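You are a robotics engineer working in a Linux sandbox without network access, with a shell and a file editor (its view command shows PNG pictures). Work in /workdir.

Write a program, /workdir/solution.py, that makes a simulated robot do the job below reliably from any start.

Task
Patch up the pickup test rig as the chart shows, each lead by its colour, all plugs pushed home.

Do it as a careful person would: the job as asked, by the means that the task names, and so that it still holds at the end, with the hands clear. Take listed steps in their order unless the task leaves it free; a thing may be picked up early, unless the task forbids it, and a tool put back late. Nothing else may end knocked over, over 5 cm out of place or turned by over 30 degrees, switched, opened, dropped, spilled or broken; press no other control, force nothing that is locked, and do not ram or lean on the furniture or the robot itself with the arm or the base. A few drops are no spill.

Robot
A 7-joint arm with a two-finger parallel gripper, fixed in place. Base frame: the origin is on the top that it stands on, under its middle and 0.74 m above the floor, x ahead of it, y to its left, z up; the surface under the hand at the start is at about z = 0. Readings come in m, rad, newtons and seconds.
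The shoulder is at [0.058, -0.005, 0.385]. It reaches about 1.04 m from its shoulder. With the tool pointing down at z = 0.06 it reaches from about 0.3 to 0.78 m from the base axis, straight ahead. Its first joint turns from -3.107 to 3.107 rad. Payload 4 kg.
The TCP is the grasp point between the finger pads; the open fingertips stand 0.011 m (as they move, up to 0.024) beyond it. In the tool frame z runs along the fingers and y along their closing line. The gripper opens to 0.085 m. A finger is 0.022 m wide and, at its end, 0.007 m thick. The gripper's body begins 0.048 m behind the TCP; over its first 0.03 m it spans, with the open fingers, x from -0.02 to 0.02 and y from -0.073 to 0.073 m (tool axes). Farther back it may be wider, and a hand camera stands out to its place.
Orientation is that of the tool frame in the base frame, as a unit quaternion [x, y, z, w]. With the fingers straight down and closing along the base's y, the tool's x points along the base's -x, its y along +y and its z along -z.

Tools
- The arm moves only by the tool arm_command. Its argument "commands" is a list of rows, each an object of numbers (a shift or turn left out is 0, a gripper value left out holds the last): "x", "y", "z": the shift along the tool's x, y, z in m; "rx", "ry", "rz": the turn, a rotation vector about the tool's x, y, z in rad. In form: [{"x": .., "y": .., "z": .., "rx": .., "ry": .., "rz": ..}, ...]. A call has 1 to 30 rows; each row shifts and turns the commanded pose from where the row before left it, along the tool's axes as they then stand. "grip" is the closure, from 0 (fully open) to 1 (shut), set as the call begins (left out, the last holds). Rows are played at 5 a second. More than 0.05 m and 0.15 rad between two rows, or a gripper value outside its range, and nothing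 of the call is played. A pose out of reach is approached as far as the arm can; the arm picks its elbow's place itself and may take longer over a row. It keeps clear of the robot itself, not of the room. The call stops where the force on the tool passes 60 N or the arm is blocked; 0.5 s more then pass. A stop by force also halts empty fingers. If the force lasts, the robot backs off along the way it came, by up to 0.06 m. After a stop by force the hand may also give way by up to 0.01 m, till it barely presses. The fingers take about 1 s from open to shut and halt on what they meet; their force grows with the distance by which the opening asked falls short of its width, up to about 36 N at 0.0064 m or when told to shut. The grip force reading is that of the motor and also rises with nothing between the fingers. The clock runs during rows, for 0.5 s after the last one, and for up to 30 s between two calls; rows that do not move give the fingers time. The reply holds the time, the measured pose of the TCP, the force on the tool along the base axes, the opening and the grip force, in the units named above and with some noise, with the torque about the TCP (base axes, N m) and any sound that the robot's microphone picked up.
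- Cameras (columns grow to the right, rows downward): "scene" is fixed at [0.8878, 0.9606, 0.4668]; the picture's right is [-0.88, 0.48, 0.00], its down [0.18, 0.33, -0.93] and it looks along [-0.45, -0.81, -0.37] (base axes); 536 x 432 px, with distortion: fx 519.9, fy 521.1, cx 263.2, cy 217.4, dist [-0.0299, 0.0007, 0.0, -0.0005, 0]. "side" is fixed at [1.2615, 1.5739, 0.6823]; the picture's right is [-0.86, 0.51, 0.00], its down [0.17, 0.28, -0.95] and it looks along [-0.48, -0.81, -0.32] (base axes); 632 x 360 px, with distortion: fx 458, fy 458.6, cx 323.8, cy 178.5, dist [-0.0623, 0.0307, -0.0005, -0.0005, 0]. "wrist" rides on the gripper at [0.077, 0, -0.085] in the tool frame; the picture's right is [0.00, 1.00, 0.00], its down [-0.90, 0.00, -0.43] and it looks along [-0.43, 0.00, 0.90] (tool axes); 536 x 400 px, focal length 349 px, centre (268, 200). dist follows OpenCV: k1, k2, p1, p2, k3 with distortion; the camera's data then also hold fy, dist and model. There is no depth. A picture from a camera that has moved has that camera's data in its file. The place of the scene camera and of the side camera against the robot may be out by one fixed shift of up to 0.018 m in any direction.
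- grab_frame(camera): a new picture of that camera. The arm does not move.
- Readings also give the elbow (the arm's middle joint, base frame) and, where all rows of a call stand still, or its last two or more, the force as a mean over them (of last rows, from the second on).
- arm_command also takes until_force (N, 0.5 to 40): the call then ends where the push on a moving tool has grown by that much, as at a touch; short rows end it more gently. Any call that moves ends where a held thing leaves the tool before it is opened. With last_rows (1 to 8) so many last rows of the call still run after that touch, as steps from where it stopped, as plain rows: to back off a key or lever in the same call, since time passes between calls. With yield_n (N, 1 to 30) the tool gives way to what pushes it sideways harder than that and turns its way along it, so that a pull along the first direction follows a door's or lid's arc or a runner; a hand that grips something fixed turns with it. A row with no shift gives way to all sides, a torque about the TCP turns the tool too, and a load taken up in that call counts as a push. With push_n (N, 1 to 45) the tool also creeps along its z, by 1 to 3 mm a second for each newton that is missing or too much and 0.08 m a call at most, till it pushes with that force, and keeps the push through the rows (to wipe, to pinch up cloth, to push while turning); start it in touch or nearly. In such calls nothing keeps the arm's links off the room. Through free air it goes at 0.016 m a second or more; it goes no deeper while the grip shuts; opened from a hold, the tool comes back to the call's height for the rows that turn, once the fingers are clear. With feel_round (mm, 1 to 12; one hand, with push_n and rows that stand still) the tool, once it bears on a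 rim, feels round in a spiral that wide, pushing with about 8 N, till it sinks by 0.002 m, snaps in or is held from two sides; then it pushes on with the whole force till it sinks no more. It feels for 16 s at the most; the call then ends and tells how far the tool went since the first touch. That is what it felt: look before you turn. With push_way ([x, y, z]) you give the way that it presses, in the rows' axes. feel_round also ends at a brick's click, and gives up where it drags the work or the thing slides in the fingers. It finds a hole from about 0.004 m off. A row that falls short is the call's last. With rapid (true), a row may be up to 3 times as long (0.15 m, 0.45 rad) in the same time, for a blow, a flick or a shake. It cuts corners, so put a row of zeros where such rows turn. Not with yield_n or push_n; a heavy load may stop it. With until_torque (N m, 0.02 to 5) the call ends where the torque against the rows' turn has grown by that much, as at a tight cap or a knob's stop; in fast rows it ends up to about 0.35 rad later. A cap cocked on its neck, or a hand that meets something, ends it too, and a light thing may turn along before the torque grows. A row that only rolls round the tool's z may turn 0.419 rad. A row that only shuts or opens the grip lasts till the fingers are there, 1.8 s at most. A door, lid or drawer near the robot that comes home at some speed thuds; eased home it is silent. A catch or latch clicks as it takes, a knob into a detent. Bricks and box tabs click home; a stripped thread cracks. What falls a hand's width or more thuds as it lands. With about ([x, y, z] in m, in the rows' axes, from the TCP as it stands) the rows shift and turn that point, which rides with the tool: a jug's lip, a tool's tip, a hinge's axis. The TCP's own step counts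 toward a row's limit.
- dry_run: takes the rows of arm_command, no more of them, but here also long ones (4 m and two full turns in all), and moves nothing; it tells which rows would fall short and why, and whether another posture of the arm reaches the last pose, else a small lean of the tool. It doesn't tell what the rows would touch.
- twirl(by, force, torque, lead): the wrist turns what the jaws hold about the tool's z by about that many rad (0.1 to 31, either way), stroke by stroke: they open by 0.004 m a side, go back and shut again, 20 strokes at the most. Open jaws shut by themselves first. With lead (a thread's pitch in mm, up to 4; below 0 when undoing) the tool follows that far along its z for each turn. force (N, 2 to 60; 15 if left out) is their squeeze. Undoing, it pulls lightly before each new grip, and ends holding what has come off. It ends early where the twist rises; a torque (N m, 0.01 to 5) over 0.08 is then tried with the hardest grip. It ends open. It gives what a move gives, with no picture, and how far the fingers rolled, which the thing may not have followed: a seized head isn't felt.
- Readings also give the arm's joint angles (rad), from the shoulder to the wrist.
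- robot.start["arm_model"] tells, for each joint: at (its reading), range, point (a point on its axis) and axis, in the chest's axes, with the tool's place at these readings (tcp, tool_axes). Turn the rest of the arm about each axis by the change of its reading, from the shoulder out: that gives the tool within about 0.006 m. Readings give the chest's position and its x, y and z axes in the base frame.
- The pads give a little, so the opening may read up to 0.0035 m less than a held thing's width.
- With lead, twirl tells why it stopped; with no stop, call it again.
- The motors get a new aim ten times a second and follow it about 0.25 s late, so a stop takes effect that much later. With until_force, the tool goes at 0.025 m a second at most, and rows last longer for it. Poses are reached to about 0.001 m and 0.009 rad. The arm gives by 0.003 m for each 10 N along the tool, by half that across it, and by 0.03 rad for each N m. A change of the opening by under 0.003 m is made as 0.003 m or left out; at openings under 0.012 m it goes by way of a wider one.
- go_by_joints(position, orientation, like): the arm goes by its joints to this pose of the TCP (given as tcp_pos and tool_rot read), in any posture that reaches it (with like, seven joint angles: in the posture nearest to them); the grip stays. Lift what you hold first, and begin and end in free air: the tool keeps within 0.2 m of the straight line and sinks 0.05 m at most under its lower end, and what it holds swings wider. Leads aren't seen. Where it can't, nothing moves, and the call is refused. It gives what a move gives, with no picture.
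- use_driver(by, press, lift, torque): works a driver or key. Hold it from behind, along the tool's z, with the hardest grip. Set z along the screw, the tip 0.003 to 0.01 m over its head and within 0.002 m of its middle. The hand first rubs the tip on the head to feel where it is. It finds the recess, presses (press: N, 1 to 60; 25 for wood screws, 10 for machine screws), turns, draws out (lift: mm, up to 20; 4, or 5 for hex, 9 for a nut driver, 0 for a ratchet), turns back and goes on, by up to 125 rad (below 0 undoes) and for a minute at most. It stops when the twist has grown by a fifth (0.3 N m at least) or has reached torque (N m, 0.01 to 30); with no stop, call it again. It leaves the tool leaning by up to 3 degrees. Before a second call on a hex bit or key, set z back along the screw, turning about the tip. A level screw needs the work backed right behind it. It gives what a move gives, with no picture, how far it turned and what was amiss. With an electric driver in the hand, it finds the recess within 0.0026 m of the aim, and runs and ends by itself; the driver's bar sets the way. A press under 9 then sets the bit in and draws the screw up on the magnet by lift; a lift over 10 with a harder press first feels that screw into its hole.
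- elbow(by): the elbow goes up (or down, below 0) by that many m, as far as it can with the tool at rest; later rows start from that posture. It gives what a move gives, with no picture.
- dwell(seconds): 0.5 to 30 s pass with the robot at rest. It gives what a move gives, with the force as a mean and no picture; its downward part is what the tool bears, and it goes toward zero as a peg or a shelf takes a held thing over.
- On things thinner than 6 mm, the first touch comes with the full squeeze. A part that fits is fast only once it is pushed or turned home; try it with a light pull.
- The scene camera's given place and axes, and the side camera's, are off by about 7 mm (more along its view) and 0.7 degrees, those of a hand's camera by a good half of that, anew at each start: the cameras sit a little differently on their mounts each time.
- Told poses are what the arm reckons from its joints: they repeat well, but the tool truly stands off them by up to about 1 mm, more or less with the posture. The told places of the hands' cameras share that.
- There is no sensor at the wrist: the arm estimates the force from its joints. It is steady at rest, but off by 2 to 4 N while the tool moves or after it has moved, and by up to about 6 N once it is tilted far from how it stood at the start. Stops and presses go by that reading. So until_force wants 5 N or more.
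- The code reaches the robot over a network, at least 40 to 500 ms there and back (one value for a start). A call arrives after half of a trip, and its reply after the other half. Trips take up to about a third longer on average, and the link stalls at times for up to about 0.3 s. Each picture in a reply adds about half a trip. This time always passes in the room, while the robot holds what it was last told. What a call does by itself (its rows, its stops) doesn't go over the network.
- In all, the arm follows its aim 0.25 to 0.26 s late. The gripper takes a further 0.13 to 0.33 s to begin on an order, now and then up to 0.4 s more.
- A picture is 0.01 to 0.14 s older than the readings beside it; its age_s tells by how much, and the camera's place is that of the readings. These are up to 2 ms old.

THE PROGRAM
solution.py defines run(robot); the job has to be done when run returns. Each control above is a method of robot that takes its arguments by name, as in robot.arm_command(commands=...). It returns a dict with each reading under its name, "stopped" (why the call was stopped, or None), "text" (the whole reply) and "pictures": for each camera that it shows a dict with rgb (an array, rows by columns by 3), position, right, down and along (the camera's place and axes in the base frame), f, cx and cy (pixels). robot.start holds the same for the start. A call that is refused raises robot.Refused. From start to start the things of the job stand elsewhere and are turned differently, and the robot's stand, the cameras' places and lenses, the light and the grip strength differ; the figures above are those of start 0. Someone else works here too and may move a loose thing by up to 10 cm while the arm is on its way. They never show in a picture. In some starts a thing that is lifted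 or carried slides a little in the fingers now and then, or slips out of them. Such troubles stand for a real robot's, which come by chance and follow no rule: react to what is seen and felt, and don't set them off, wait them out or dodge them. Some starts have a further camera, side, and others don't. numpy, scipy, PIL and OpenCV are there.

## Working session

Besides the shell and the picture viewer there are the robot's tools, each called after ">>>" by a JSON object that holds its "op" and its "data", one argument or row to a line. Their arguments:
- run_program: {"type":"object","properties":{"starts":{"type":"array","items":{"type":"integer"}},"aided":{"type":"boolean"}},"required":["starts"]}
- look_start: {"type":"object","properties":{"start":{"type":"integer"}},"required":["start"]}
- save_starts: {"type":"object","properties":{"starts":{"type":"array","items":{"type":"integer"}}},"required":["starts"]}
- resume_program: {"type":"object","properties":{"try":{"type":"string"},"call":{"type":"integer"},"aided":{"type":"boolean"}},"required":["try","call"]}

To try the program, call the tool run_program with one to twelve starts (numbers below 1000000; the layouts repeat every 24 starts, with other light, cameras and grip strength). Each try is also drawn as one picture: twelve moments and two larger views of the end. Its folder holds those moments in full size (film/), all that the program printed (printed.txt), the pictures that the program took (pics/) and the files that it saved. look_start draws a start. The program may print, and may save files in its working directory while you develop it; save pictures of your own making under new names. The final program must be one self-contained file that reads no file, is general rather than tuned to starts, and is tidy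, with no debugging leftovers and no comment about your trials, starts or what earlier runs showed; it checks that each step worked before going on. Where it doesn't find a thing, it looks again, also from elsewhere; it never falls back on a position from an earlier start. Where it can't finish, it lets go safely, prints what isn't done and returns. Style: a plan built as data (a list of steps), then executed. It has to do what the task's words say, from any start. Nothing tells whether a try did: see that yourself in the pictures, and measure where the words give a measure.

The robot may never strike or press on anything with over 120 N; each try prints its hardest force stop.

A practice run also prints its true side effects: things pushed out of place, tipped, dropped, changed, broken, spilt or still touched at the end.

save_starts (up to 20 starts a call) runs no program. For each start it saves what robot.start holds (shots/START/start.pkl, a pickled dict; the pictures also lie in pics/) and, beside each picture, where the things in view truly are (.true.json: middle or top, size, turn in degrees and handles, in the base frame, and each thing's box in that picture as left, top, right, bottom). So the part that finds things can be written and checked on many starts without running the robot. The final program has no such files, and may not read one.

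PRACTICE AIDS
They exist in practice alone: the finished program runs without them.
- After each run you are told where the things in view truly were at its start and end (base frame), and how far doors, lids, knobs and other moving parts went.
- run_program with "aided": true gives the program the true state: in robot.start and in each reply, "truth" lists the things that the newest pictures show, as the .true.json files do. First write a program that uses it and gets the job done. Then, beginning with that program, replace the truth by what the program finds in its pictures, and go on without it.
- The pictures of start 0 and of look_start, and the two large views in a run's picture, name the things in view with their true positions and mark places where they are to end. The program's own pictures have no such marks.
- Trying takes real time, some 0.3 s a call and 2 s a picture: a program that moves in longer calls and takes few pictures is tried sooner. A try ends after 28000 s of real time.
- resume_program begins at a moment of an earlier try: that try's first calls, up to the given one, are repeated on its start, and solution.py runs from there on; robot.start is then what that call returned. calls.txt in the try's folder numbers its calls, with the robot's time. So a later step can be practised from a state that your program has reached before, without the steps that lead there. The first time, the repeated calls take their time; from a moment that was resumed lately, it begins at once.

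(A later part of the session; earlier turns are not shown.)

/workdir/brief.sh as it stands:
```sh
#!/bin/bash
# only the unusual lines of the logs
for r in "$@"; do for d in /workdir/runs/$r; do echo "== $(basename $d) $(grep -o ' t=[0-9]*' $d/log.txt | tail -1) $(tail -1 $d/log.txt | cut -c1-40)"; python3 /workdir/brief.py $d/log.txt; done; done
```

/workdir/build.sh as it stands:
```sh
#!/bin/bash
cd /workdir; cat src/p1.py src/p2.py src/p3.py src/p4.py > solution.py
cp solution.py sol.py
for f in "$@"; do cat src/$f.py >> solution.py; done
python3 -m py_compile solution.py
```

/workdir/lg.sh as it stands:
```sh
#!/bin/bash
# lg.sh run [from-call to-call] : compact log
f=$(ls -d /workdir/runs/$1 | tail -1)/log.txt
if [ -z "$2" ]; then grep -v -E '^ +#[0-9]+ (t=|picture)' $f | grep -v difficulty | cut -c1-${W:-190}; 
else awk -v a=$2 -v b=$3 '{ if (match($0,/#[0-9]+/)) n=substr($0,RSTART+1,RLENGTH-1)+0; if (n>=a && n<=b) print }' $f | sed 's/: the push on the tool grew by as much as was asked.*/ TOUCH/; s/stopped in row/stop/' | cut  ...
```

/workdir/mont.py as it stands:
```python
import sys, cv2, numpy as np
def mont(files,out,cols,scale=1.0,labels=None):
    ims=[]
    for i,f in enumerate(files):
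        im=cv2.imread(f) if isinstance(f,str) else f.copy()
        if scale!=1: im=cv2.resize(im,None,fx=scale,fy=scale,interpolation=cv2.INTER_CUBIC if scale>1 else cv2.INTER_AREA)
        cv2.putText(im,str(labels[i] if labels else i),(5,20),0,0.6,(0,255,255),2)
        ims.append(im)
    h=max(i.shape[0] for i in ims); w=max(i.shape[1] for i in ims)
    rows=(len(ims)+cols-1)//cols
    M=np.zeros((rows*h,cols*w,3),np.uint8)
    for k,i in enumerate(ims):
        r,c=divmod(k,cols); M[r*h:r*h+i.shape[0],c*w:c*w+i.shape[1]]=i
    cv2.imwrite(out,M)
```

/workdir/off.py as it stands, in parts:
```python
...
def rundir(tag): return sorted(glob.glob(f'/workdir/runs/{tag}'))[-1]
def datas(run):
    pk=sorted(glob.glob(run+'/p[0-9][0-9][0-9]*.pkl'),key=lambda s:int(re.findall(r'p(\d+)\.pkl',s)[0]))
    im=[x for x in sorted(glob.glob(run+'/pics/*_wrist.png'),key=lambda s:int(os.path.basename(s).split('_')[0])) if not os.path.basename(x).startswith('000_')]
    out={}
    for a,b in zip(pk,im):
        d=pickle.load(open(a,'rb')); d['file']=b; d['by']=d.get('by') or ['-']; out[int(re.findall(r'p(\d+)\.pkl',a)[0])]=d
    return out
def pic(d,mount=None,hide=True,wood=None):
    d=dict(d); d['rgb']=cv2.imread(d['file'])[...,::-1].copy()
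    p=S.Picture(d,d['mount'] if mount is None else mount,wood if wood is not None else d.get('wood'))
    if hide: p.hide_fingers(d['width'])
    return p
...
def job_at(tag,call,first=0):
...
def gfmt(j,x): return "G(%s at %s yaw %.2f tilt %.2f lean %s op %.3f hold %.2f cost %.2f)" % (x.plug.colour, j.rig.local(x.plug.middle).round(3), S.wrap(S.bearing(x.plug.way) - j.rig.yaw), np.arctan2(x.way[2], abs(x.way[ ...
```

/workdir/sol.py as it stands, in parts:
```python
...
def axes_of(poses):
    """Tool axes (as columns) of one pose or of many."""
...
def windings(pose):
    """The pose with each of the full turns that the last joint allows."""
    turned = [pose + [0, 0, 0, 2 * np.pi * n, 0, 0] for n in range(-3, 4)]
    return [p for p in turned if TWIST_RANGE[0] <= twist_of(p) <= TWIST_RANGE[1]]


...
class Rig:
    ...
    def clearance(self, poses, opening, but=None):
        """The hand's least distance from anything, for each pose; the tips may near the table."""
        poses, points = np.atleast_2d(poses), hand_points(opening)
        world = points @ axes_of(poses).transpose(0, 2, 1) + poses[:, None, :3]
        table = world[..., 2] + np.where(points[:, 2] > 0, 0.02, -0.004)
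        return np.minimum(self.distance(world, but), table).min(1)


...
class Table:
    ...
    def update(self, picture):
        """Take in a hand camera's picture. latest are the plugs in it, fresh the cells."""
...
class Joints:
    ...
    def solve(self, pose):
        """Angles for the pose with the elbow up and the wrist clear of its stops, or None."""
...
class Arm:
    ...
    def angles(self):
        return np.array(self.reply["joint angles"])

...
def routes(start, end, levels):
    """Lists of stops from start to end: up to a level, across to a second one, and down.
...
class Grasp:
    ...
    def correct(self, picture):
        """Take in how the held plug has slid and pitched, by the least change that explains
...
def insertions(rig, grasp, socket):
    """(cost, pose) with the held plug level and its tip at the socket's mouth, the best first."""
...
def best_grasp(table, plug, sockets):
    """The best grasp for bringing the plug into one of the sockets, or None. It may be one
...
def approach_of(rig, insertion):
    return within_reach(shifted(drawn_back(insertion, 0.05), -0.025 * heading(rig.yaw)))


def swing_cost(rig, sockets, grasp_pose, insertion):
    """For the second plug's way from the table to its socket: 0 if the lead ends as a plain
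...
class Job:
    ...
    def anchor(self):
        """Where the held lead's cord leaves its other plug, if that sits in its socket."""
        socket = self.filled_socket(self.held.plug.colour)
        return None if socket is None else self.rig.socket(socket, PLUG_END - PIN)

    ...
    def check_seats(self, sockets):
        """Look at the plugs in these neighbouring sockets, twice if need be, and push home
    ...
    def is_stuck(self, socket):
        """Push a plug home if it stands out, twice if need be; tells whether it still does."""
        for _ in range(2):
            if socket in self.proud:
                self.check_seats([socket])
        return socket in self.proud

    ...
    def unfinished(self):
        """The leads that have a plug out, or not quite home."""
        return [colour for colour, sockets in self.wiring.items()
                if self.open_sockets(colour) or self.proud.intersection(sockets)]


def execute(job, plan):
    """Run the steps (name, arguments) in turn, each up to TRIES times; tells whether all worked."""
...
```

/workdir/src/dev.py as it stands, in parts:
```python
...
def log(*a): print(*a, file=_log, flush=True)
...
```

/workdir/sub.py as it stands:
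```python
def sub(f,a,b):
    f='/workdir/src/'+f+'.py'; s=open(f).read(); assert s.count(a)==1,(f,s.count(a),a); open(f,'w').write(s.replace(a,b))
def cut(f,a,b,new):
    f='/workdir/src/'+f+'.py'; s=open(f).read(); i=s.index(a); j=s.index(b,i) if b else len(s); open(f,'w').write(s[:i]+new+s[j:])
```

View /workdir/runs/018_start42/film.png

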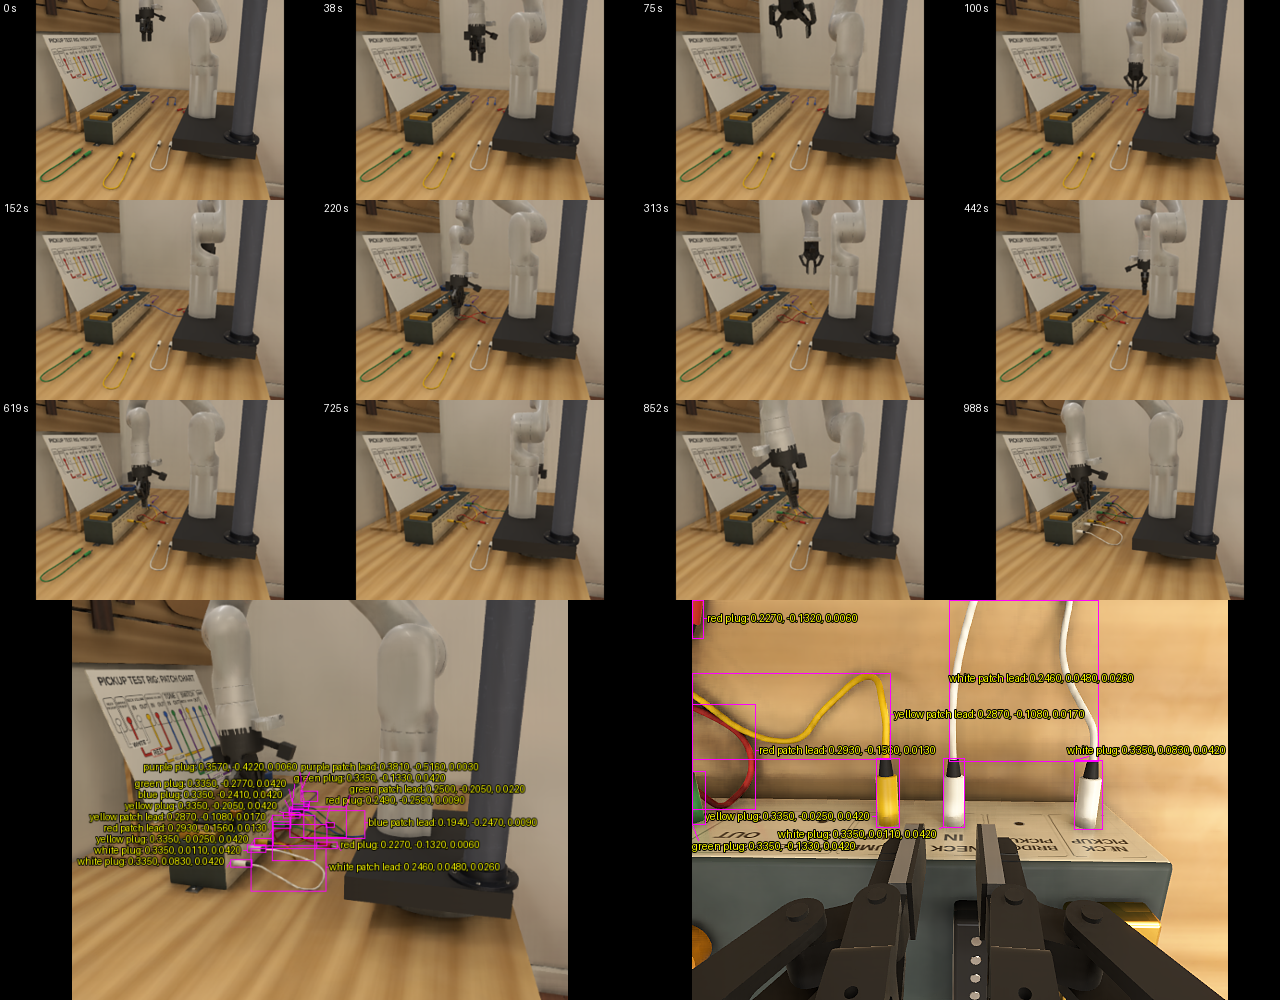

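```bash
cd /workdir
cat > src/x3.py <<'E'

def run(robot):
    global STAND_OFF
    j = Job(robot)
    execute(j, [("locate_rig",), ("read_chart",), ("survey",)])
    execute(j, [("plug_in", c, n) for c in ("blue", "yellow") for n in (1, 2)])
    execute(j, [("plug_in", "green", 1)])
    STAND_OFF = 0.014
    _ins = Job.insert
    def ins(self, *a):
        global STAND_OFF
        _ins(self, *a); STAND_OFF = 0.006
    Job.insert = ins
    execute(j, [("plug_in", "green", 2), ("inspect",)])
    print(j.unfinished()); log("END real %.0f" % (_time.time() - _T0))
E
./build.sh dev x3
```

```text
(no output)
```

>>> {"op": "run_program", "data": {
  "starts": [42,18,66,90]
}}

```text
start 42: the program ran to its end; ended at 469 s after 215 calls; force stops 0; side effects: none; picture: runs/019_start42/film.png
truly, at the start (base frame, m): white patch lead middle [0.169, 0.157, 0.003]; white plug middle [0.155, 0.061, 0.006], turned -153.0 degrees; white plug middle [0.195, 0.064, 0.006], turned -123.0 degrees; red plug middle [0.159, -0.298, 0.006], turned -111.0 degrees; red plug middle [0.192, -0.321, 0.006], turned 163.0 degrees; yellow patch lead middle [0.261, 0.264, 0.003]; yellow plug middle [0.251, 0.168, 0.006], turned -123.0 degrees; yellow plug middle [0.291, 0.172, 0.006], turned -144.0 degrees; blue patch lead middle [0.266, -0.504, 0.003]; blue plug middle [0.23, -0.414, 0.006], turned -152.0 degrees; blue plug middle [0.269, -0.407, 0.006], turned -1.0 degrees; green patch lead middle [0.428, 0.283, 0.003]; green plug middle [0.395, 0.192, 0.006], turned -165.0 degrees; green plug middle [0.434, 0.186, 0.006], turned -135.0 degrees; purple patch lead middle [0.381, -0.516, 0.003]; purple plug middle [0.357, -0.422, 0.006], turned -100.0 degrees
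truly, at the end (base frame, m): white patch lead middle [0.169, 0.157, 0.003]; white plug middle [0.155, 0.061, 0.006], turned -153.0 degrees; white plug middle [0.195, 0.064, 0.006], turned -123.0 degrees; red plug middle [0.16, -0.297, 0.006], turned -75.0 degrees; red plug middle [0.192, -0.321, 0.006], turned -172.0 degrees; yellow patch lead middle [0.309, -0.113, 0.032]; yellow plug middle [0.335, -0.025, 0.042], turned 90.0 degrees; yellow plug middle [0.335, -0.205, 0.042], turned 85.0 degrees; blue patch lead middle [0.25, -0.168, 0.021]; blue plug middle [0.335, -0.097, 0.042], turned -92.0 degrees; blue plug middle [0.335, -0.241, 0.042], turned 102.0 degrees; green patch lead middle [0.262, -0.223, 0.023]; green plug middle [0.335, -0.277, 0.042], turned -86.0 degrees; green plug middle [0.335, -0.133, 0.042], turned -100.0 degrees; purple patch lead middle [0.381, -0.516, 0.003]; purple plug middle [0.357, -0.422, 0.006], turned -100.0 degrees
['white', 'red', 'purple']

start 18: the program ran to its end; ended at 550 s after 243 calls; force stops 0; side effects: none; picture: runs/019_start18/film.png
truly, at the start (base frame, m): white patch lead middle [0.169, 0.157, 0.003]; white plug middle [0.155, 0.061, 0.006], turned -153.0 degrees; white plug middle [0.195, 0.064, 0.006], turned -123.0 degrees; red patch lead middle [0.121, -0.386, 0.003]; red plug middle [0.159, -0.298, 0.006], turned -111.0 degrees; red plug middle [0.192, -0.321, 0.006], turned 163.0 degrees; yellow patch lead middle [0.261, 0.264, 0.003]; yellow plug middle [0.251, 0.168, 0.006], turned -123.0 degrees; yellow plug middle [0.291, 0.172, 0.006], turned -144.0 degrees; blue patch lead middle [0.266, -0.504, 0.003]; blue plug middle [0.23, -0.414, 0.006], turned -152.0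 degrees; blue plug middle [0.269, -0.407, 0.006], turned -1.0 degrees; green patch lead middle [0.428, 0.283, 0.003]; green plug middle [0.395, 0.192, 0.006], turned -165.0 degrees; green plug middle [0.434, 0.186, 0.006], turned -135.0 degrees; purple patch lead middle [0.381, -0.516, 0.003]
truly, at the end (base frame, m): white patch lead middle [0.169, 0.157, 0.003]; white plug middle [0.195, 0.064, 0.006], turned -123.0 degrees; red patch lead middle [0.126, -0.384, 0.003]; red plug middle [0.155, -0.289, 0.006], turned 163.0 degrees; red plug middle [0.195, -0.317, 0.006], turned 151.0 degrees; yellow patch lead middle [0.305, -0.116, 0.033]; yellow plug middle [0.335, -0.025, 0.042], turned -91.0 degrees; yellow plug middle [0.335, -0.205, 0.042], turned 70.0 degrees; blue patch lead middle [0.251, -0.169, 0.027]; blue plug middle [0.335, -0.097, 0.042], turned -62.0 degrees; blue plug middle [0.335, -0.241, 0.042], turned -101.0 degrees; green patch lead middle [0.25, -0.205, 0.022]; green plug middle [0.335, -0.277, 0.042], turned -85.0 degrees; green plug middle [0.335, -0.133, 0.042], turned 90.0 degrees; purple patch lead middle [0.381, -0.516, 0.003]; purple plug middle [0.357, -0.422, 0.006], turned -100.0 degrees
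['white', 'red', 'purple']

start 66: the program ran to its end; ended at 484 s after 210 calls; force stops 0; side effects: none; picture: runs/019_start66/film.png
truly, at the start (base frame, m): white patch lead middle [0.169, 0.157, 0.003]; white plug middle [0.155, 0.061, 0.006], turned -153.0 degrees; white plug middle [0.195, 0.064, 0.006], turned -123.0 degrees; red patch lead middle [0.121, -0.386, 0.003]; red plug middle [0.159, -0.298, 0.006], turned -111.0 degrees; red plug middle [0.192, -0.321, 0.006], turned 163.0 degrees; yellow patch lead middle [0.261, 0.264, 0.003]; yellow plug middle [0.251, 0.168, 0.006], turned -123.0 degrees; yellow plug middle [0.291, 0.172, 0.006], turned -144.0 degrees; blue patch lead middle [0.266, -0.504, 0.003]; blue plug middle [0.23, -0.414, 0.006], turned -152.0 degrees; blue plug middle [0.269, -0.407, 0.006], turned -1.0 degrees; green patch lead middle [0.428, 0.283, 0.003]; green plug middle [0.395, 0.192, 0.006], turned -165.0 degrees; green plug middle [0.434, 0.186, 0.006], turned -135.0 degrees; purple patch lead middle [0.381, -0.516, 0.003]
truly, at the end (base frame, m): white patch lead middle [0.169, 0.157, 0.003]; white plug middle [0.155, 0.061, 0.006], turned -153.0 degrees; white plug middle [0.195, 0.064, 0.006], turned -123.0 degrees; red patch lead middle [0.121, -0.386, 0.003]; red plug middle [0.159, -0.298, 0.006], turned -111.0 degrees; red plug middle [0.192, -0.321, 0.006], turned 163.0 degrees; yellow patch lead middle [0.268, -0.119, 0.024]; yellow plug middle [0.335, -0.025, 0.042], turned 87.0 degrees; yellow plug middle [0.335, -0.205, 0.042], turned -88.0 degrees; blue patch lead middle [0.262, -0.154, 0.019]; blue plug middle [0.335, -0.241, 0.042], turned -93.0 degrees; blue plug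 middle [0.335, -0.097, 0.042], turned -93.0 degrees; green patch lead middle [0.25, -0.205, 0.021]; green plug middle [0.335, -0.277, 0.042], turned 84.0 degrees; green plug middle [0.335, -0.133, 0.042], turned 68.0 degrees; purple patch lead middle [0.381, -0.516, 0.003]
['white', 'red', 'purple']

start 90: the program ran to its end; ended at 469 s after 213 calls; force stops 0; side effects: none; picture: runs/019_start90/film.png
truly, at the start (base frame, m): white patch lead middle [0.169, 0.157, 0.003]; white plug middle [0.155, 0.061, 0.006], turned -153.0 degrees; white plug middle [0.195, 0.064, 0.006], turned -123.0 degrees; red patch lead middle [0.121, -0.386, 0.003]; red plug middle [0.159, -0.298, 0.006], turned -111.0 degrees; red plug middle [0.192, -0.321, 0.006], turned 163.0 degrees; yellow patch lead middle [0.261, 0.264, 0.003]; yellow plug middle [0.251, 0.168, 0.006], turned -123.0 degrees; yellow plug middle [0.291, 0.172, 0.006], turned -144.0 degrees; blue patch lead middle [0.266, -0.504, 0.003]; blue plug middle [0.23, -0.414, 0.006], turned -152.0 degrees; blue plug middle [0.269, -0.407, 0.006], turned -1.0 degrees; green patch lead middle [0.428, 0.283, 0.003]; green plug middle [0.395, 0.192, 0.006], turned -165.0 degrees; green plug middle [0.434, 0.186, 0.006], turned -135.0 degrees; purple patch lead middle [0.381, -0.516, 0.003]
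truly, at the end (base frame, m): white patch lead middle [0.169, 0.157, 0.003]; white plug middle [0.155, 0.061, 0.006], turned -153.0 degrees; white plug middle [0.195, 0.064, 0.006], turned -123.0 degrees; red patch lead middle [0.121, -0.386, 0.003]; red plug middle [0.159, -0.298, 0.006], turned -111.0 degrees; red plug middle [0.192, -0.321, 0.006], turned 163.0 degrees; yellow patch lead middle [0.268, -0.119, 0.024]; yellow plug middle [0.335, -0.025, 0.042], turned 88.0 degrees; yellow plug middle [0.335, -0.205, 0.042], turned -87.0 degrees; blue patch lead middle [0.262, -0.154, 0.019]; blue plug middle [0.335, -0.241, 0.042], turned -94.0 degrees; blue plug middle [0.335, -0.097, 0.042], turned -91.0 degrees; green patch lead middle [0.25, -0.204, 0.021]; green plug middle [0.335, -0.277, 0.042], turned -83.0 degrees; green plug middle [0.335, -0.133, 0.042], turned 85.0 degrees; purple patch lead middle [0.381, -0.516, 0.003]
['white', 'red', 'purple']
```

```bash
cd /workdir; python3 takes.py all '019_start*'; ./brief.sh '019_start18' '019_start42' | cut -c1-170; python3 - <<'E'
from off import *
ims=[];lb=[]
for s in ('42','18'):
    D=datas(rundir('019_start'+s)); ks=[k for k,d in D.items() if d['by'][0] in('push_home','insert','check_seats','unplug')]
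    ks=[k for k in ks if 6 in D[k]['rig'][3] or (D[k]['held'] and D[k]['held'][0]=='green' and 10 in D[k]['rig'][3])]
    for k in ks[:3 if s=='42' else 9]: ims.append(cv2.imread(D[k]['file'])[60:340,110:430]); lb.append(f"{s}:{k}{D[k]['by'][0][:2]}")
mont(ims,'tmp/m.png',4,1.2,lb)
E
```

```text
18 46 blu (0.29,0.08) y1.7 t0.00 h0.84 c-0.03 | pin | push | seat 0.0007
18 71 > unplug (9) | pin | push | seat 0.0006
18 104 blu (0.30,0.19) y-1.5 t0.00 h0.84 c0.39 | pin | push | seat 0.0002
18 127 yel (-0.29,0.05) y-1.4 t0.00 h0.84 c-0.03 | pin | push | seat 0.0007
18 158 yel (0.31,0.13) y-1.5 t-0.09 h0.67 c0.40 | pin | push | seat 0.0001
18 182 gre (-0.31,-0.05) y-1.7 t0.00 h0.84 c0.13 | pin | push | seat 0.0008
18 215 gre (0.12,0.31) y2.7 t0.00 h0.66 c0.31 | pin | push | seat 0.0000
42 48 blu (0.29,0.08) y1.7 t0.00 h0.84 c-0.03 | pin | push | seat 0.0001
42 77 blu (0.17,0.32) y3.0 t0.00 h0.84 c0.10 | pin | push | seat -0.0002
42 99 yel (-0.29,0.05) y-1.5 t0.00 h0.84 c-0.03 | pin | push | seat 0.0004
42 131 yel (0.30,0.15) y-1.7 t-0.09 h0.67 c0.40 | pin | push | seat 0.0001
42 155 gre (-0.31,-0.05) y-1.7 t0.00 h0.84 c0.20 | pin | push | seat 0.0005
42 186 gre (0.36,0.16) y-1.5 t0.00 h0.84 c-0.01 | pin | push | seat 0.0000
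66 42 blu (0.30,0.12) y1.7 t0.00 h0.84 c-0.03 | pin | push | seat 0.0003
66 71 blu (0.23,0.29) y-2.4 t0.00 h0.84 c0.10 | pin | push | seat 0.0004
66 93 yel (-0.29,0.06) y-1.5 t0.00 h0.84 c-0.03 | pin | push | seat 0.0001
66 126 yel (0.17,0.31) y-2.6 t-0.09 h0.67 c0.40 | pin | push | seat 0.0007
66 150 gre (-0.31,-0.05) y-1.6 t0.00 h0.84 c0.09 | pin | push | seat 0.0005
66 181 gre (0.36,0.22) y-2.1 t0.00 h0.84 c-0.03 | pin | push | seat 0.0001
90 45 blu (0.30,0.12) y1.7 t0.00 h0.84 c-0.03 | pin | push | seat 0.0005
90 74 blu (0.25,0.29) y-2.4 t0.00 h0.84 c0.10 | pin | push | seat -0.0001
90 96 yel (-0.29,0.06) y-1.4 t0.00 h0.84 c-0.03 | pin | push | seat 0.0010
90 129 yel (0.17,0.31) y-2.7 t-0.09 h0.67 c0.40 | pin | push | seat 0.0005
90 153 gre (-0.31,-0.05) y-1.7 t0.00 h0.84 c0.08 | pin | push | seat 0.0004
90 184 gre (0.41,0.18) y-1.9 t0.00 h0.84 c-0.03 | pin | push | seat 0.0001
== 019_start18  t=549 END real 792
  #71 (blue, 2): > unplug (9)
  #71 (blue, 2): > take_at_socket (9)
  #107 (blue, 2): touch gap 0.0027
== 019_start42  t=469 END real 673
  #27 survey (): #27 REFUSED go_by_joints it found no way there; nothing moved [ 0.121 -0.511  0.385] [-1.46  0.51  0.    1.24  0.    1.39 -0.9 ]
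```

View /workdir/tmp/m.png

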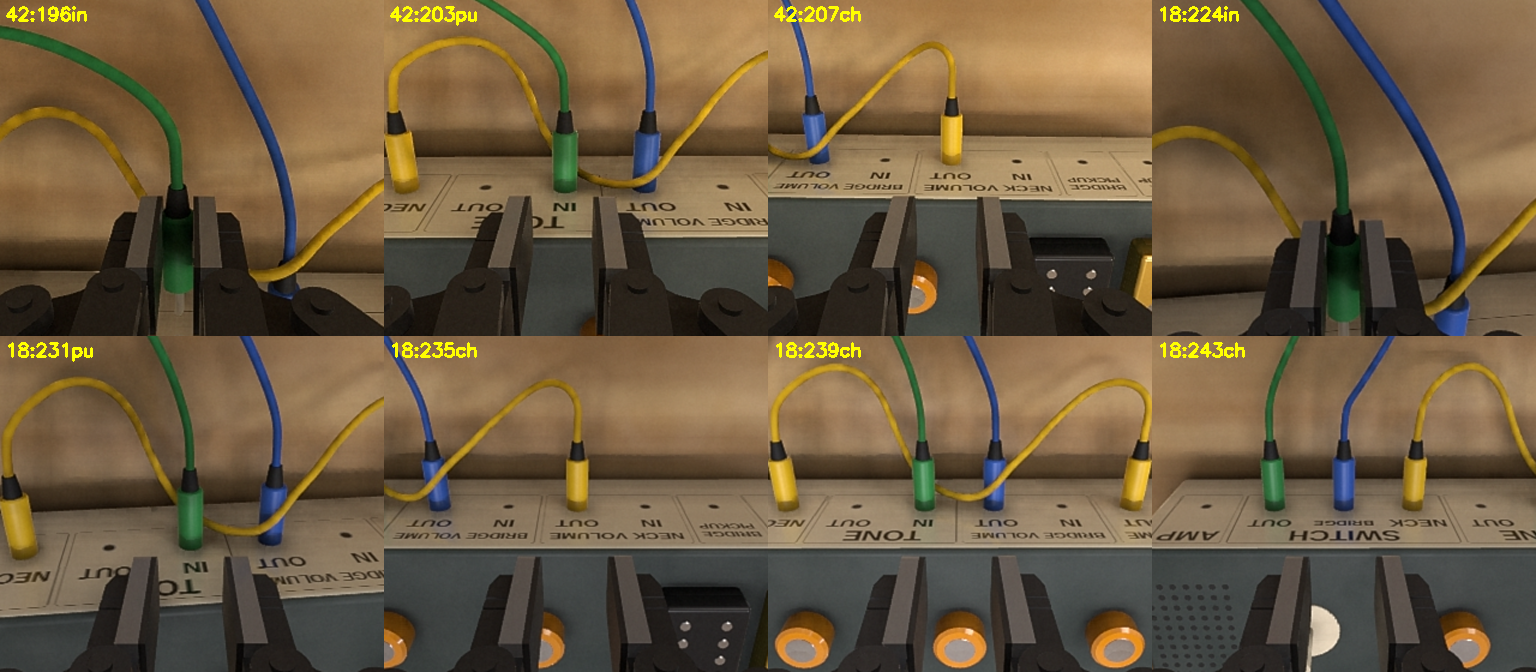

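```bash
cd /workdir && cat > src/x3.py <<'E'

def run(robot):
    global STAND_OFF, landings
    j = Job(robot)
    execute(j, [("locate_rig",), ("read_chart",), ("survey",)])
    _land = landings
    def landings(table, sockets):
        found = _land(table, sockets)
        if list(sockets) == [3, 8]:
            found = [(c + 5 * abs(w @ table.rig.axes[0] - 0.86), s, w) for c, s, w in found if s == 8]
        return found
    execute(j, [("plug_in", c, n) for c in ("blue", "yellow") for n in (1, 2)])
    _ins = Job.insert
    done = []
    def ins(self, socket, pose):
        global STAND_OFF
        if socket == 6 and not done: STAND_OFF = 0.03; done.append(1)
        try: _ins(self, socket, pose)
        finally: STAND_OFF = 0.006
    Job.insert = ins
    execute(j, [("plug_in", "green", 1), ("plug_in", "green", 2), ("inspect",)])
    print(j.unfinished()); log("END real %.0f" % (_time.time() - _T0))
E
./build.sh dev x3
```

```text
(no output)
```

>>> {"op": "run_program", "data": {
  "starts": [42,18,1,12]
}}

```text
start 42: the program ran to its end; ended at 517 s after 249 calls; force stops 0; side effects: none; picture: runs/020_start42/film.png
truly, at the start (base frame, m): white patch lead middle [0.169, 0.157, 0.003]; white plug middle [0.155, 0.061, 0.006], turned -153.0 degrees; white plug middle [0.195, 0.064, 0.006], turned -123.0 degrees; red plug middle [0.159, -0.298, 0.006], turned -111.0 degrees; red plug middle [0.192, -0.321, 0.006], turned 163.0 degrees; yellow patch lead middle [0.261, 0.264, 0.003]; yellow plug middle [0.251, 0.168, 0.006], turned -123.0 degrees; yellow plug middle [0.291, 0.172, 0.006], turned -144.0 degrees; blue patch lead middle [0.266, -0.504, 0.003]; blue plug middle [0.23, -0.414, 0.006], turned -152.0 degrees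; blue plug middle [0.269, -0.407, 0.006], turned -1.0 degrees; green patch lead middle [0.428, 0.283, 0.003]; green plug middle [0.395, 0.192, 0.006], turned -165.0 degrees; green plug middle [0.434, 0.186, 0.006], turned -135.0 degrees; purple patch lead middle [0.381, -0.516, 0.003]; purple plug middle [0.357, -0.422, 0.006], turned -100.0 degrees
truly, at the end (base frame, m): white patch lead middle [0.169, 0.157, 0.003]; white plug middle [0.155, 0.061, 0.006], turned -153.0 degrees; white plug middle [0.195, 0.064, 0.006], turned -123.0 degrees; red patch lead middle [0.141, -0.365, 0.004]; red plug middle [0.202, -0.297, 0.006], turned -32.0 degrees; red plug middle [0.222, -0.323, 0.006], turned -25.0 degrees; yellow patch lead middle [0.308, -0.113, 0.032]; yellow plug middle [0.335, -0.025, 0.042], turned 90.0 degrees; yellow plug middle [0.335, -0.205, 0.042], turned 85.0 degrees; blue patch lead middle [0.262, -0.154, 0.021]; blue plug middle [0.335, -0.241, 0.042], turned 92.0 degrees; blue plug middle [0.335, -0.097, 0.042], turned -91.0 degrees; green patch lead middle [0.251, -0.204, 0.02]; green plug middle [0.335, -0.277, 0.042], turned 87.0 degrees; green plug middle [0.335, -0.133, 0.042], turned 78.0 degrees; purple patch lead middle [0.381, -0.516, 0.003]
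['white', 'red', 'purple']

start 18: the program ran to its end; ended at 626 s after 291 calls; force stops 0; side effects: none; picture: runs/020_start18/film.png
truly, at the start (base frame, m): white patch lead middle [0.169, 0.157, 0.003]; white plug middle [0.155, 0.061, 0.006], turned -153.0 degrees; white plug middle [0.195, 0.064, 0.006], turned -123.0 degrees; red patch lead middle [0.121, -0.386, 0.003]; red plug middle [0.159, -0.298, 0.006], turned -111.0 degrees; red plug middle [0.192, -0.321, 0.006], turned 163.0 degrees; yellow patch lead middle [0.261, 0.264, 0.003]; yellow plug middle [0.251, 0.168, 0.006], turned -123.0 degrees; yellow plug middle [0.291, 0.172, 0.006], turned -144.0 degrees; blue patch lead middle [0.266, -0.504, 0.003]; blue plug middle [0.23, -0.414, 0.006], turned -152.0 degrees; blue plug middle [0.269, -0.407, 0.006], turned -1.0 degrees; green patch lead middle [0.428, 0.283, 0.003]; green plug middle [0.395, 0.192, 0.006], turned -165.0 degrees; green plug middle [0.434, 0.186, 0.006], turned -135.0 degrees; purple patch lead middle [0.381, -0.516, 0.003]
truly, at the end (base frame, m): white patch lead middle [0.169, 0.157, 0.003]; white plug middle [0.195, 0.064, 0.006], turned -123.0 degrees; red patch lead middle [0.122, -0.386, 0.003]; red plug middle [0.159, -0.296, 0.006], turned -51.0 degrees; red plug middle [0.192, -0.319, 0.006], turned -52.0 degrees; yellow patch lead middle [0.302, -0.119, 0.032]; yellow plug middle [0.335, -0.025, 0.042], turned 91.0 degrees; yellow plug middle [0.335, -0.205, 0.042], turned 86.0 degrees; blue patch lead middle [0.276, -0.155, 0.018]; blue plug middle [0.335, -0.241, 0.042], turned -95.0 degrees; blue plug middle [0.335, -0.097, 0.042], turned 94.0 degrees; green patch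 lead middle [0.269, -0.215, 0.073]; green plug middle [0.335, -0.277, 0.042], turned -34.0 degrees; green plug middle [0.335, -0.133, 0.042], turned 90.0 degrees; purple patch lead middle [0.381, -0.516, 0.003]; purple plug middle [0.357, -0.422, 0.006], turned -100.0 degrees
plug_in blue 2 - no clear way leads there
['white', 'red', 'purple']

start 1: the program ran to its end; ended at 425 s after 195 calls; force stops 0; side effects: none; picture: runs/020_start1/film.png
truly, at the start (base frame, m): white patch lead middle [0.09, 0.681, 0.005]; white plug middle [0.06, 0.59, 0.006], turned 5.0 degrees; white plug middle [0.11, 0.596, 0.006], turned 25.0 degrees; red patch lead middle [0.091, 0.177, 0.003]; red plug middle [0.086, 0.273, 0.006], turned -84.0 degrees; red plug middle [0.125, 0.267, 0.006], turned -170.0 degrees; yellow patch lead middle [0.159, 0.621, 0.003]; yellow plug middle [0.147, 0.524, 0.006], turned -168.0 degrees; yellow plug middle [0.187, 0.528, 0.006], turned -21.0 degrees; blue patch lead middle [0.194, 0.087, 0.003]; blue plug middle [0.18, 0.183, 0.006], turned -165.0 degrees; blue plug middle [0.22, 0.181, 0.006], turned -14.0 degrees; green patch lead middle [0.253, 0.653, 0.003]; green plug middle [0.277, 0.56, 0.006], turned -131.0 degrees; green plug middle [0.313, 0.577, 0.006], turned -101.0 degrees; purple patch lead middle [0.281, -0.004, 0.003]
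truly, at the end (base frame, m): white patch lead middle [0.09, 0.681, 0.005]; white plug middle [0.06, 0.59, 0.006], turned 5.0 degrees; white plug middle [0.11, 0.596, 0.006], turned 25.0 degrees; red patch lead middle [0.091, 0.177, 0.003]; red plug middle [0.086, 0.273, 0.006], turned -84.0 degrees; red plug middle [0.125, 0.267, 0.006], turned -170.0 degrees; yellow patch lead middle [0.278, 0.394, 0.026]; yellow plug middle [0.335, 0.295, 0.042], turned -88.0 degrees; yellow plug middle [0.335, 0.475, 0.042], turned -89.0 degrees; blue patch lead middle [0.261, 0.318, 0.019]; blue plug middle [0.335, 0.259, 0.042], turned 95.0 degrees; blue plug middle [0.335, 0.403, 0.042], turned 86.0 degrees; green patch lead middle [0.266, 0.292, 0.022]; green plug middle [0.335, 0.367, 0.042], turned -89.0 degrees; green plug middle [0.335, 0.223, 0.042], turned -81.0 degrees; purple patch lead middle [0.281, -0.004, 0.003]
['white', 'red', 'purple']

start 12: the program ran to its end; ended at 378 s after 192 calls; force stops 0; side effects: none; picture: runs/020_start12/film.png
truly, at the start (base frame, m): white patch lead middle [0.651, 0.208, 0.003]; white plug middle [0.556, 0.189, 0.006], turned 140.0 degrees; white plug middle [0.572, 0.152, 0.006], turned 137.0 degrees; red patch lead middle [0.181, 0.285, 0.003]; red plug middle [0.252, 0.35, 0.006], turned -164.0 degrees; red plug middle [0.273, 0.316, 0.006], turned 139.0 degrees; yellow patch lead middle [0.714, 0.227, 0.005]; yellow plug middle [0.635, 0.289, 0.005], turned -117.0 degrees; yellow plug middle [0.622, 0.245, 0.006], turned -112.0 degrees; blue patch lead middle [0.173, 0.158, 0.003]; blue plug middle [0.27, 0.171, 0.006], turned 106.0 degrees; blue plug middle [0.266, 0.131, 0.006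], turned -108.0 degrees; green patch lead middle [0.738, 0.22, 0.005]; green plug middle [0.643, 0.192, 0.006], turned 85.0 degrees; green plug middle [0.668, 0.16, 0.005], turned 117.0 degrees; purple patch lead middle [0.099, 0.206, 0.003]
truly, at the end (base frame, m): white patch lead middle [0.652, 0.208, 0.003]; white plug middle [0.556, 0.189, 0.006], turned 140.0 degrees; white plug middle [0.574, 0.153, 0.006], turned -114.0 degrees; red patch lead middle [0.181, 0.285, 0.003]; red plug middle [0.252, 0.35, 0.006], turned -103.0 degrees; red plug middle [0.273, 0.316, 0.006], turned 135.0 degrees; yellow patch lead middle [0.442, 0.177, 0.027]; yellow plug middle [0.345, 0.115, 0.042], turned -4.0 degrees; yellow plug middle [0.525, 0.115, 0.042], turned 179.0 degrees; blue patch lead middle [0.382, 0.2, 0.02]; blue plug middle [0.453, 0.115, 0.042], turned 177.0 degrees; blue plug middle [0.309, 0.115, 0.042], turned 168.0 degrees; green patch lead middle [0.346, 0.201, 0.023]; green plug middle [0.273, 0.115, 0.042], turned -10.0 degrees; green plug middle [0.417, 0.115, 0.042], turned -176.0 degrees; purple patch lead middle [0.099, 0.206, 0.003]
['white', 'red', 'purple']
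```

```bash
cd /workdir; python3 takes.py bad '020_start*'; ./brief.sh '020_start18' '020_start42' | cut -c1-170; cat > t32.py <<'E'
from off import *
import sys
ims=[];lb=[]
for s in sys.argv[1:]:
    D=datas(rundir(s)); ks=[k for k,d in D.items() if d['by'][0] in('push_home','insert','check_seats','unplug')]
    ks=[k for k in ks if (6 in D[k]['rig'][3] or (D[k]['held'] and D[k]['held'][0]=='green' and 10 in D[k]['rig'][3])) and D[k]['by'][-1]!='inspect']
    for k in ks[:8]: ims.append(cv2.imread(D[k]['file'])[60:340,110:430]); lb.append(f"{s[-2:]}:{k}{D[k]['by'][0][:2]}")
mont(ims,'tmp/m.png',5,1.0,lb)
E
python3 t32.py 020_start42 020_start18
```

```text
t1 30 blu (0.21,0.13) y1.5 t-0.09 h0.67 c0.83 | pin | pin | pin | push | seat 0.0002
18 71 blu (0.28,0.27) y-2.2 t0.00 h0.84 c0.10 | !swing_to_socket no clear way leads the | down
18 199 gre (0.31,0.20) y-1.7 t0.00 h0.84 c0.42 | pin | push | seat 0.0033 | push | push
42 77 blu (0.28,0.27) y-2.1 t0.00 h0.84 c0.10 | pin | push | seat 0.0048 | push
42 203 gre (0.18,0.32) y3.0 t0.00 h0.84 c-0.03 | pin | push | seat 0.0034 | push
== 020_start18  t=626 END real 993
  #76 (blue, 2): = correct d=[ 0.7 -0.5 -3.6] tip=[-32.8  -0.5  14.7] tilt 0.000 -> -0.103
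  #76 (blue, 2): ! plug_in no clear way leads there
  #76 (blue, 2): > put_down ()
  #202 (green, 2): touch gap 0.0030
  #217 (green, 2): = seat_in (_, 6) 0.0033
  #219 (green, 2): = seat_in (_, 6) 0.0033
  #221 (green, 2): = seat_in (_, 6) 0.0035
  #221 (green, 2): > take_at_socket (6, 0.0033)
  #230 (green, 2): SHOULDER PUSH
  #238 (green, 2): = seat_in (_, 6) 0.0036
  #240 (green, 2): = seat_in (_, 6) 0.0036
  #242 (green, 2): = seat_in (_, 6) 0.0036
  #242 (green, 2): > take_at_socket (6, 0.0036)
  #251 (green, 2): SHOULDER PUSH
  #251 (green, 2): = correct d=[ 3.2 -0.5 -0.3] tip=[-30.7  -0.5  11.9] tilt 0.092 -> 0.071
  #259 (green, 2): = seat_in (_, 6) 0.0051
  #259 (green, 2): > unplug (6)
  #259 (green, 2): > take_at_socket (6)
  #268 (green, 2): = correct d=[ 7.1 -0.6  0.3] tip=[-27.7  -0.6  11.9] tilt 0.092 -> 0.068
== 020_start42  t=517 END real 734
  #27 survey (): #27 REFUSED go_by_joints it found no way there; nothing moved [ 0.121 -0.511  0.385] [-1.46  0.51  0.    1.24  0.    1.39 -0.9 ]
  #82 (blue, 2): = correct d=[ 3.  -0.4 -0.4] tip=[-30.9  -0.4  18.7] tilt 0.000 -> -0.027
  #95 (blue, 2): = seat_in (_, 5) 0.0048
  #97 (blue, 2): = seat_in (_, 5) 0.0047
  #99 (blue, 2): = seat_in (_, 5) 0.0044
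  #99 (blue, 2): > take_at_socket (5, 0.0044)
  #221 (green, 2): = seat_in (_, 6) 0.0034
  #223 (green, 2): = seat_in (_, 6) 0.0032
  #225 (green, 2): = seat_in (_, 6) 0.0034
  #225 (green, 2): > take_at_socket (6, 0.0032)
```

View /workdir/tmp/m.png

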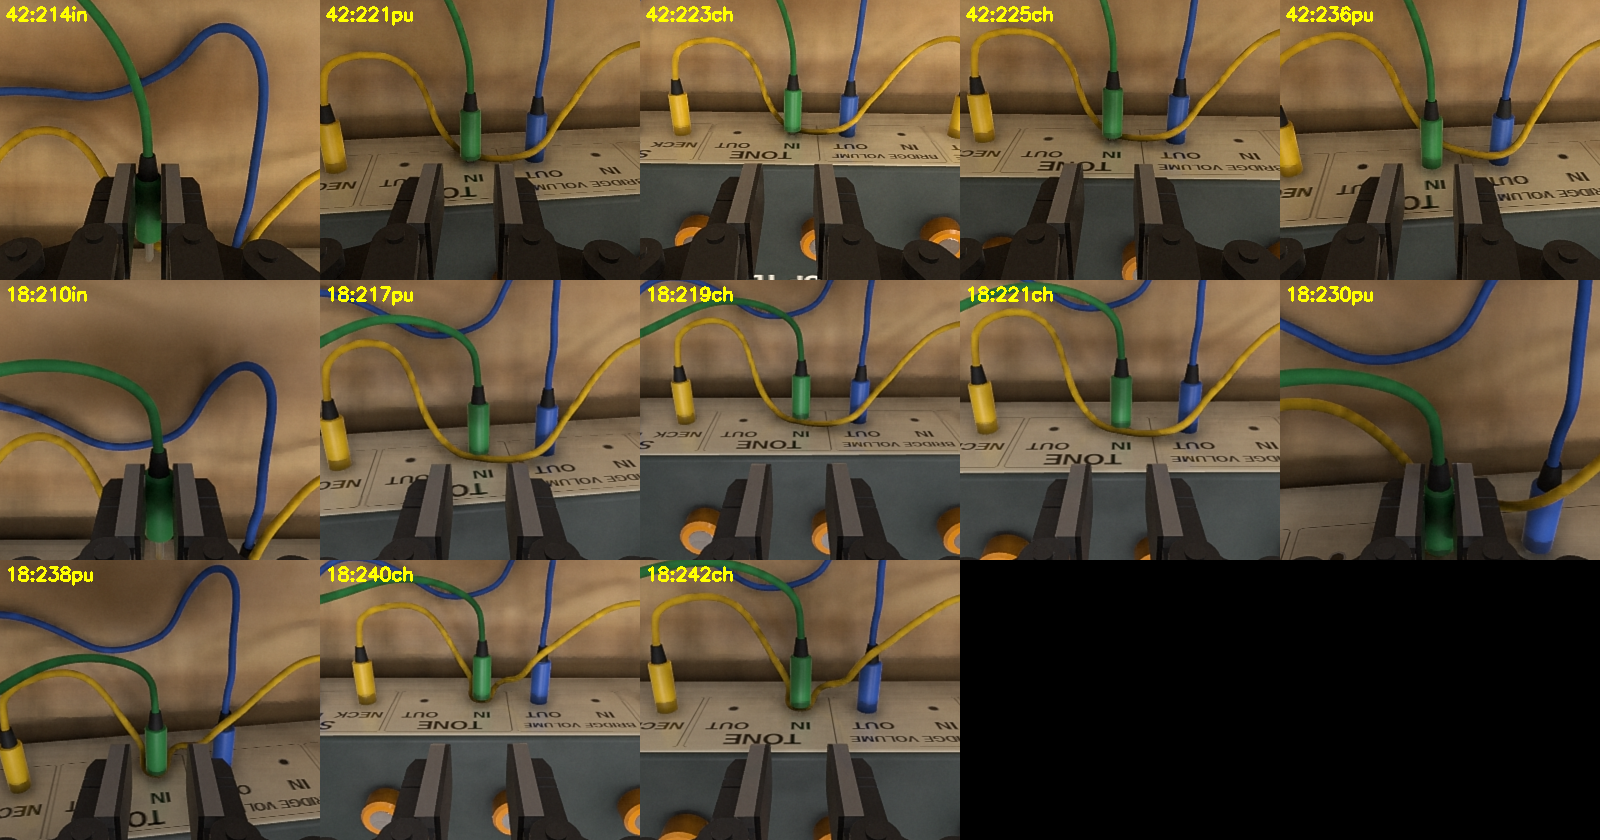

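```bash
cd /workdir && python3 - <<'E'
from sub import *
sub('p4','''        """Push a plug home if it stands out, twice if need be; tells whether it still does."""
        for _ in range(2):
            if socket in self.proud:
                self.check_seats([socket])
''','''        """Push a plug home if it stands out; tells whether it still does."""
        if socket in self.proud:
            self.check_seats([socket])
''')
E
./build.sh dev; W=170 ./lg.sh 020_start18 71 80; cat > t33.py <<'E'
from off import *
j=job_at('020_start18',76)
D=datas(rundir('020_start18')); d=D[76]; rig=j.rig
j.table.update(pic(D[71],mount=j.mount))
g=S.best_grasp(j.table,[p for p in j.table.latest if p.colour=='blue'][0],[5]); print(gfmt(j,g))
g.correct(pic(d,hide=False)); j.held=g; print(j.arm.aim)
pair=(9,5)
for cost,ins in S.insertions(rig,g,5)[:3]:
  for end in S.windings(ins):
    goal=S.approach_of(rig,end); print('goal',goal,cost,S.swing_cost(rig,pair,j.arm.aim,end))
    for stops in S.routes(j.arm.aim,goal,S.LEASHED):
        path=j.arm.joints.path(j.arm.angles(),stops)
        if path is None: print('  none',len(stops),[j.arm.joints.solve(s) is not None for s in stops]); continue
        poses,room=j.arm.joints.poses(path); clear=rig.clearance(poses,0.011)
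        boots=poses[:,:3]+S.axes_of(poses)@(g.tip-S.PLUG_END*g.way); sp=np.linalg.norm(boots-j.anchor(),axis=-1)
        print('  n',len(stops),'clear %.3f (%.3f %.3f) room %.3f zmin %.3f span %.3f (%.3f)'%(clear.min(),clear[0],clear[-1],room.min(),poses[:,2].min(),sp.max(),sp[0]))
E
python3 t33.py
```

```text
    #71 picture ['close_in', 'plug_in']
 = close_in  G(blue at [0.2783, 0.2697, 0.0055] yaw -2.20 tilt 0.00 lean [ 0. -0.] op 0.026 hold 0.84 cost 0.10 tip [-0.034   0.      0.0185])
 > take (G(blue at [0.2783, 0.2697, 0.0055] yaw -2.20 tilt 0.00 lean [ 0. -0.] op 0.026 hold 0.84 cost 0.10 tip [-0.034   0.      0.0185]))
    #72 t=157 n=5 adz=[0.2728, 0.2658, 0.0381] F=[-1.1, 1.7, 1.1] w=0.0253 q=[-1.5, 0.9, -0.0, 2.1, 0.0, 0.2, 2.5]  
    #73 t=161 n=13 adz=[0.2735, 0.266, 0.0238] F=[-0.6, 1.5, 1.0] w=0.0253 q=[-1.5, 0.9, -0.0, 2.0, 0.0, 0.2, 2.5] stop 13: the force on the tool changed by as much as wa
  = touch_down ([0.081, -0.3896, 0.024, -2.1998, 0.0, -0.0]) -0.0002
    #74 t=163 n=1 adz=[0.2736, 0.2663, 0.025] F=[-1.7, 1.6, 3.6] w=0.0109 q=[-1.5, 0.9, -0.0, 2.0, 0.0, 0.2, 2.5]  
    #75 t=165 n=7 adz=[0.2728, 0.2654, 0.0839] F=[-0.2, 1.2, 0.4] w=0.0109 q=[-1.5, 0.8, -0.0, 2.1, 0.0, 0.3, 2.4]  
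    #76 picture ['take', 'plug_in']
  = correct d=[ 0.7 -0.5 -3.6] tip=[-32.8  -0.5  14.7] tilt 0.000 -> -0.103
 > swing_to_socket (5)
 ! swing_to_socket no clear way leads there
! plug_in no clear way leads there
> recover ()
 > put_down ()
    #77 t=167 n=0 adz=[0.2997, 0.1398, 0.0838] F=[0.0, 1.3, 0.5] w=0.0109 q=[-1.2, 0.8, 0.0, 1.9, -0.0, 0.5, 2.2]  
    #78 t=168 n=5 adz=[0.3001, 0.1398, 0.0377] F=[-0.7, 1.5, 0.6] w=0.0109 q=[-1.2, 0.9, 0.0, 1.9, -0.0, 0.4, 2.2]  
    #79 t=172 n=13 adz=[0.2994, 0.1405, 0.0243] F=[-0.6, 1.0, 1.3] w=0.0109 q=[-1.2, 0.9, 0.0, 1.9, -0.0, 0.3, 2.2] stop 13: the force on the tool changed by as much as w
  = touch_down ([0.2069, -0.4162, 0.024, -2.1998, 0.0, 0.0]) 0.0003
  > let_go ()
    #80 t=173 n=1 adz=[0.2995, 0.1404, 0.0243] F=[-0.6, 0.9, 1.0] w=0.0109 q=[-1.2, 0.9, 0.0, 1.9, -0.0, 0.3, 2.2]  
G(blue at [0.278 0.27  0.006] yaw -2.20 tilt 0.00 lean [ 0. -0.] op 0.026 hold 0.84 cost 0.50)
[ 0.0867 -0.3579  0.0638 -2.2412  0.0583  0.0043]
```

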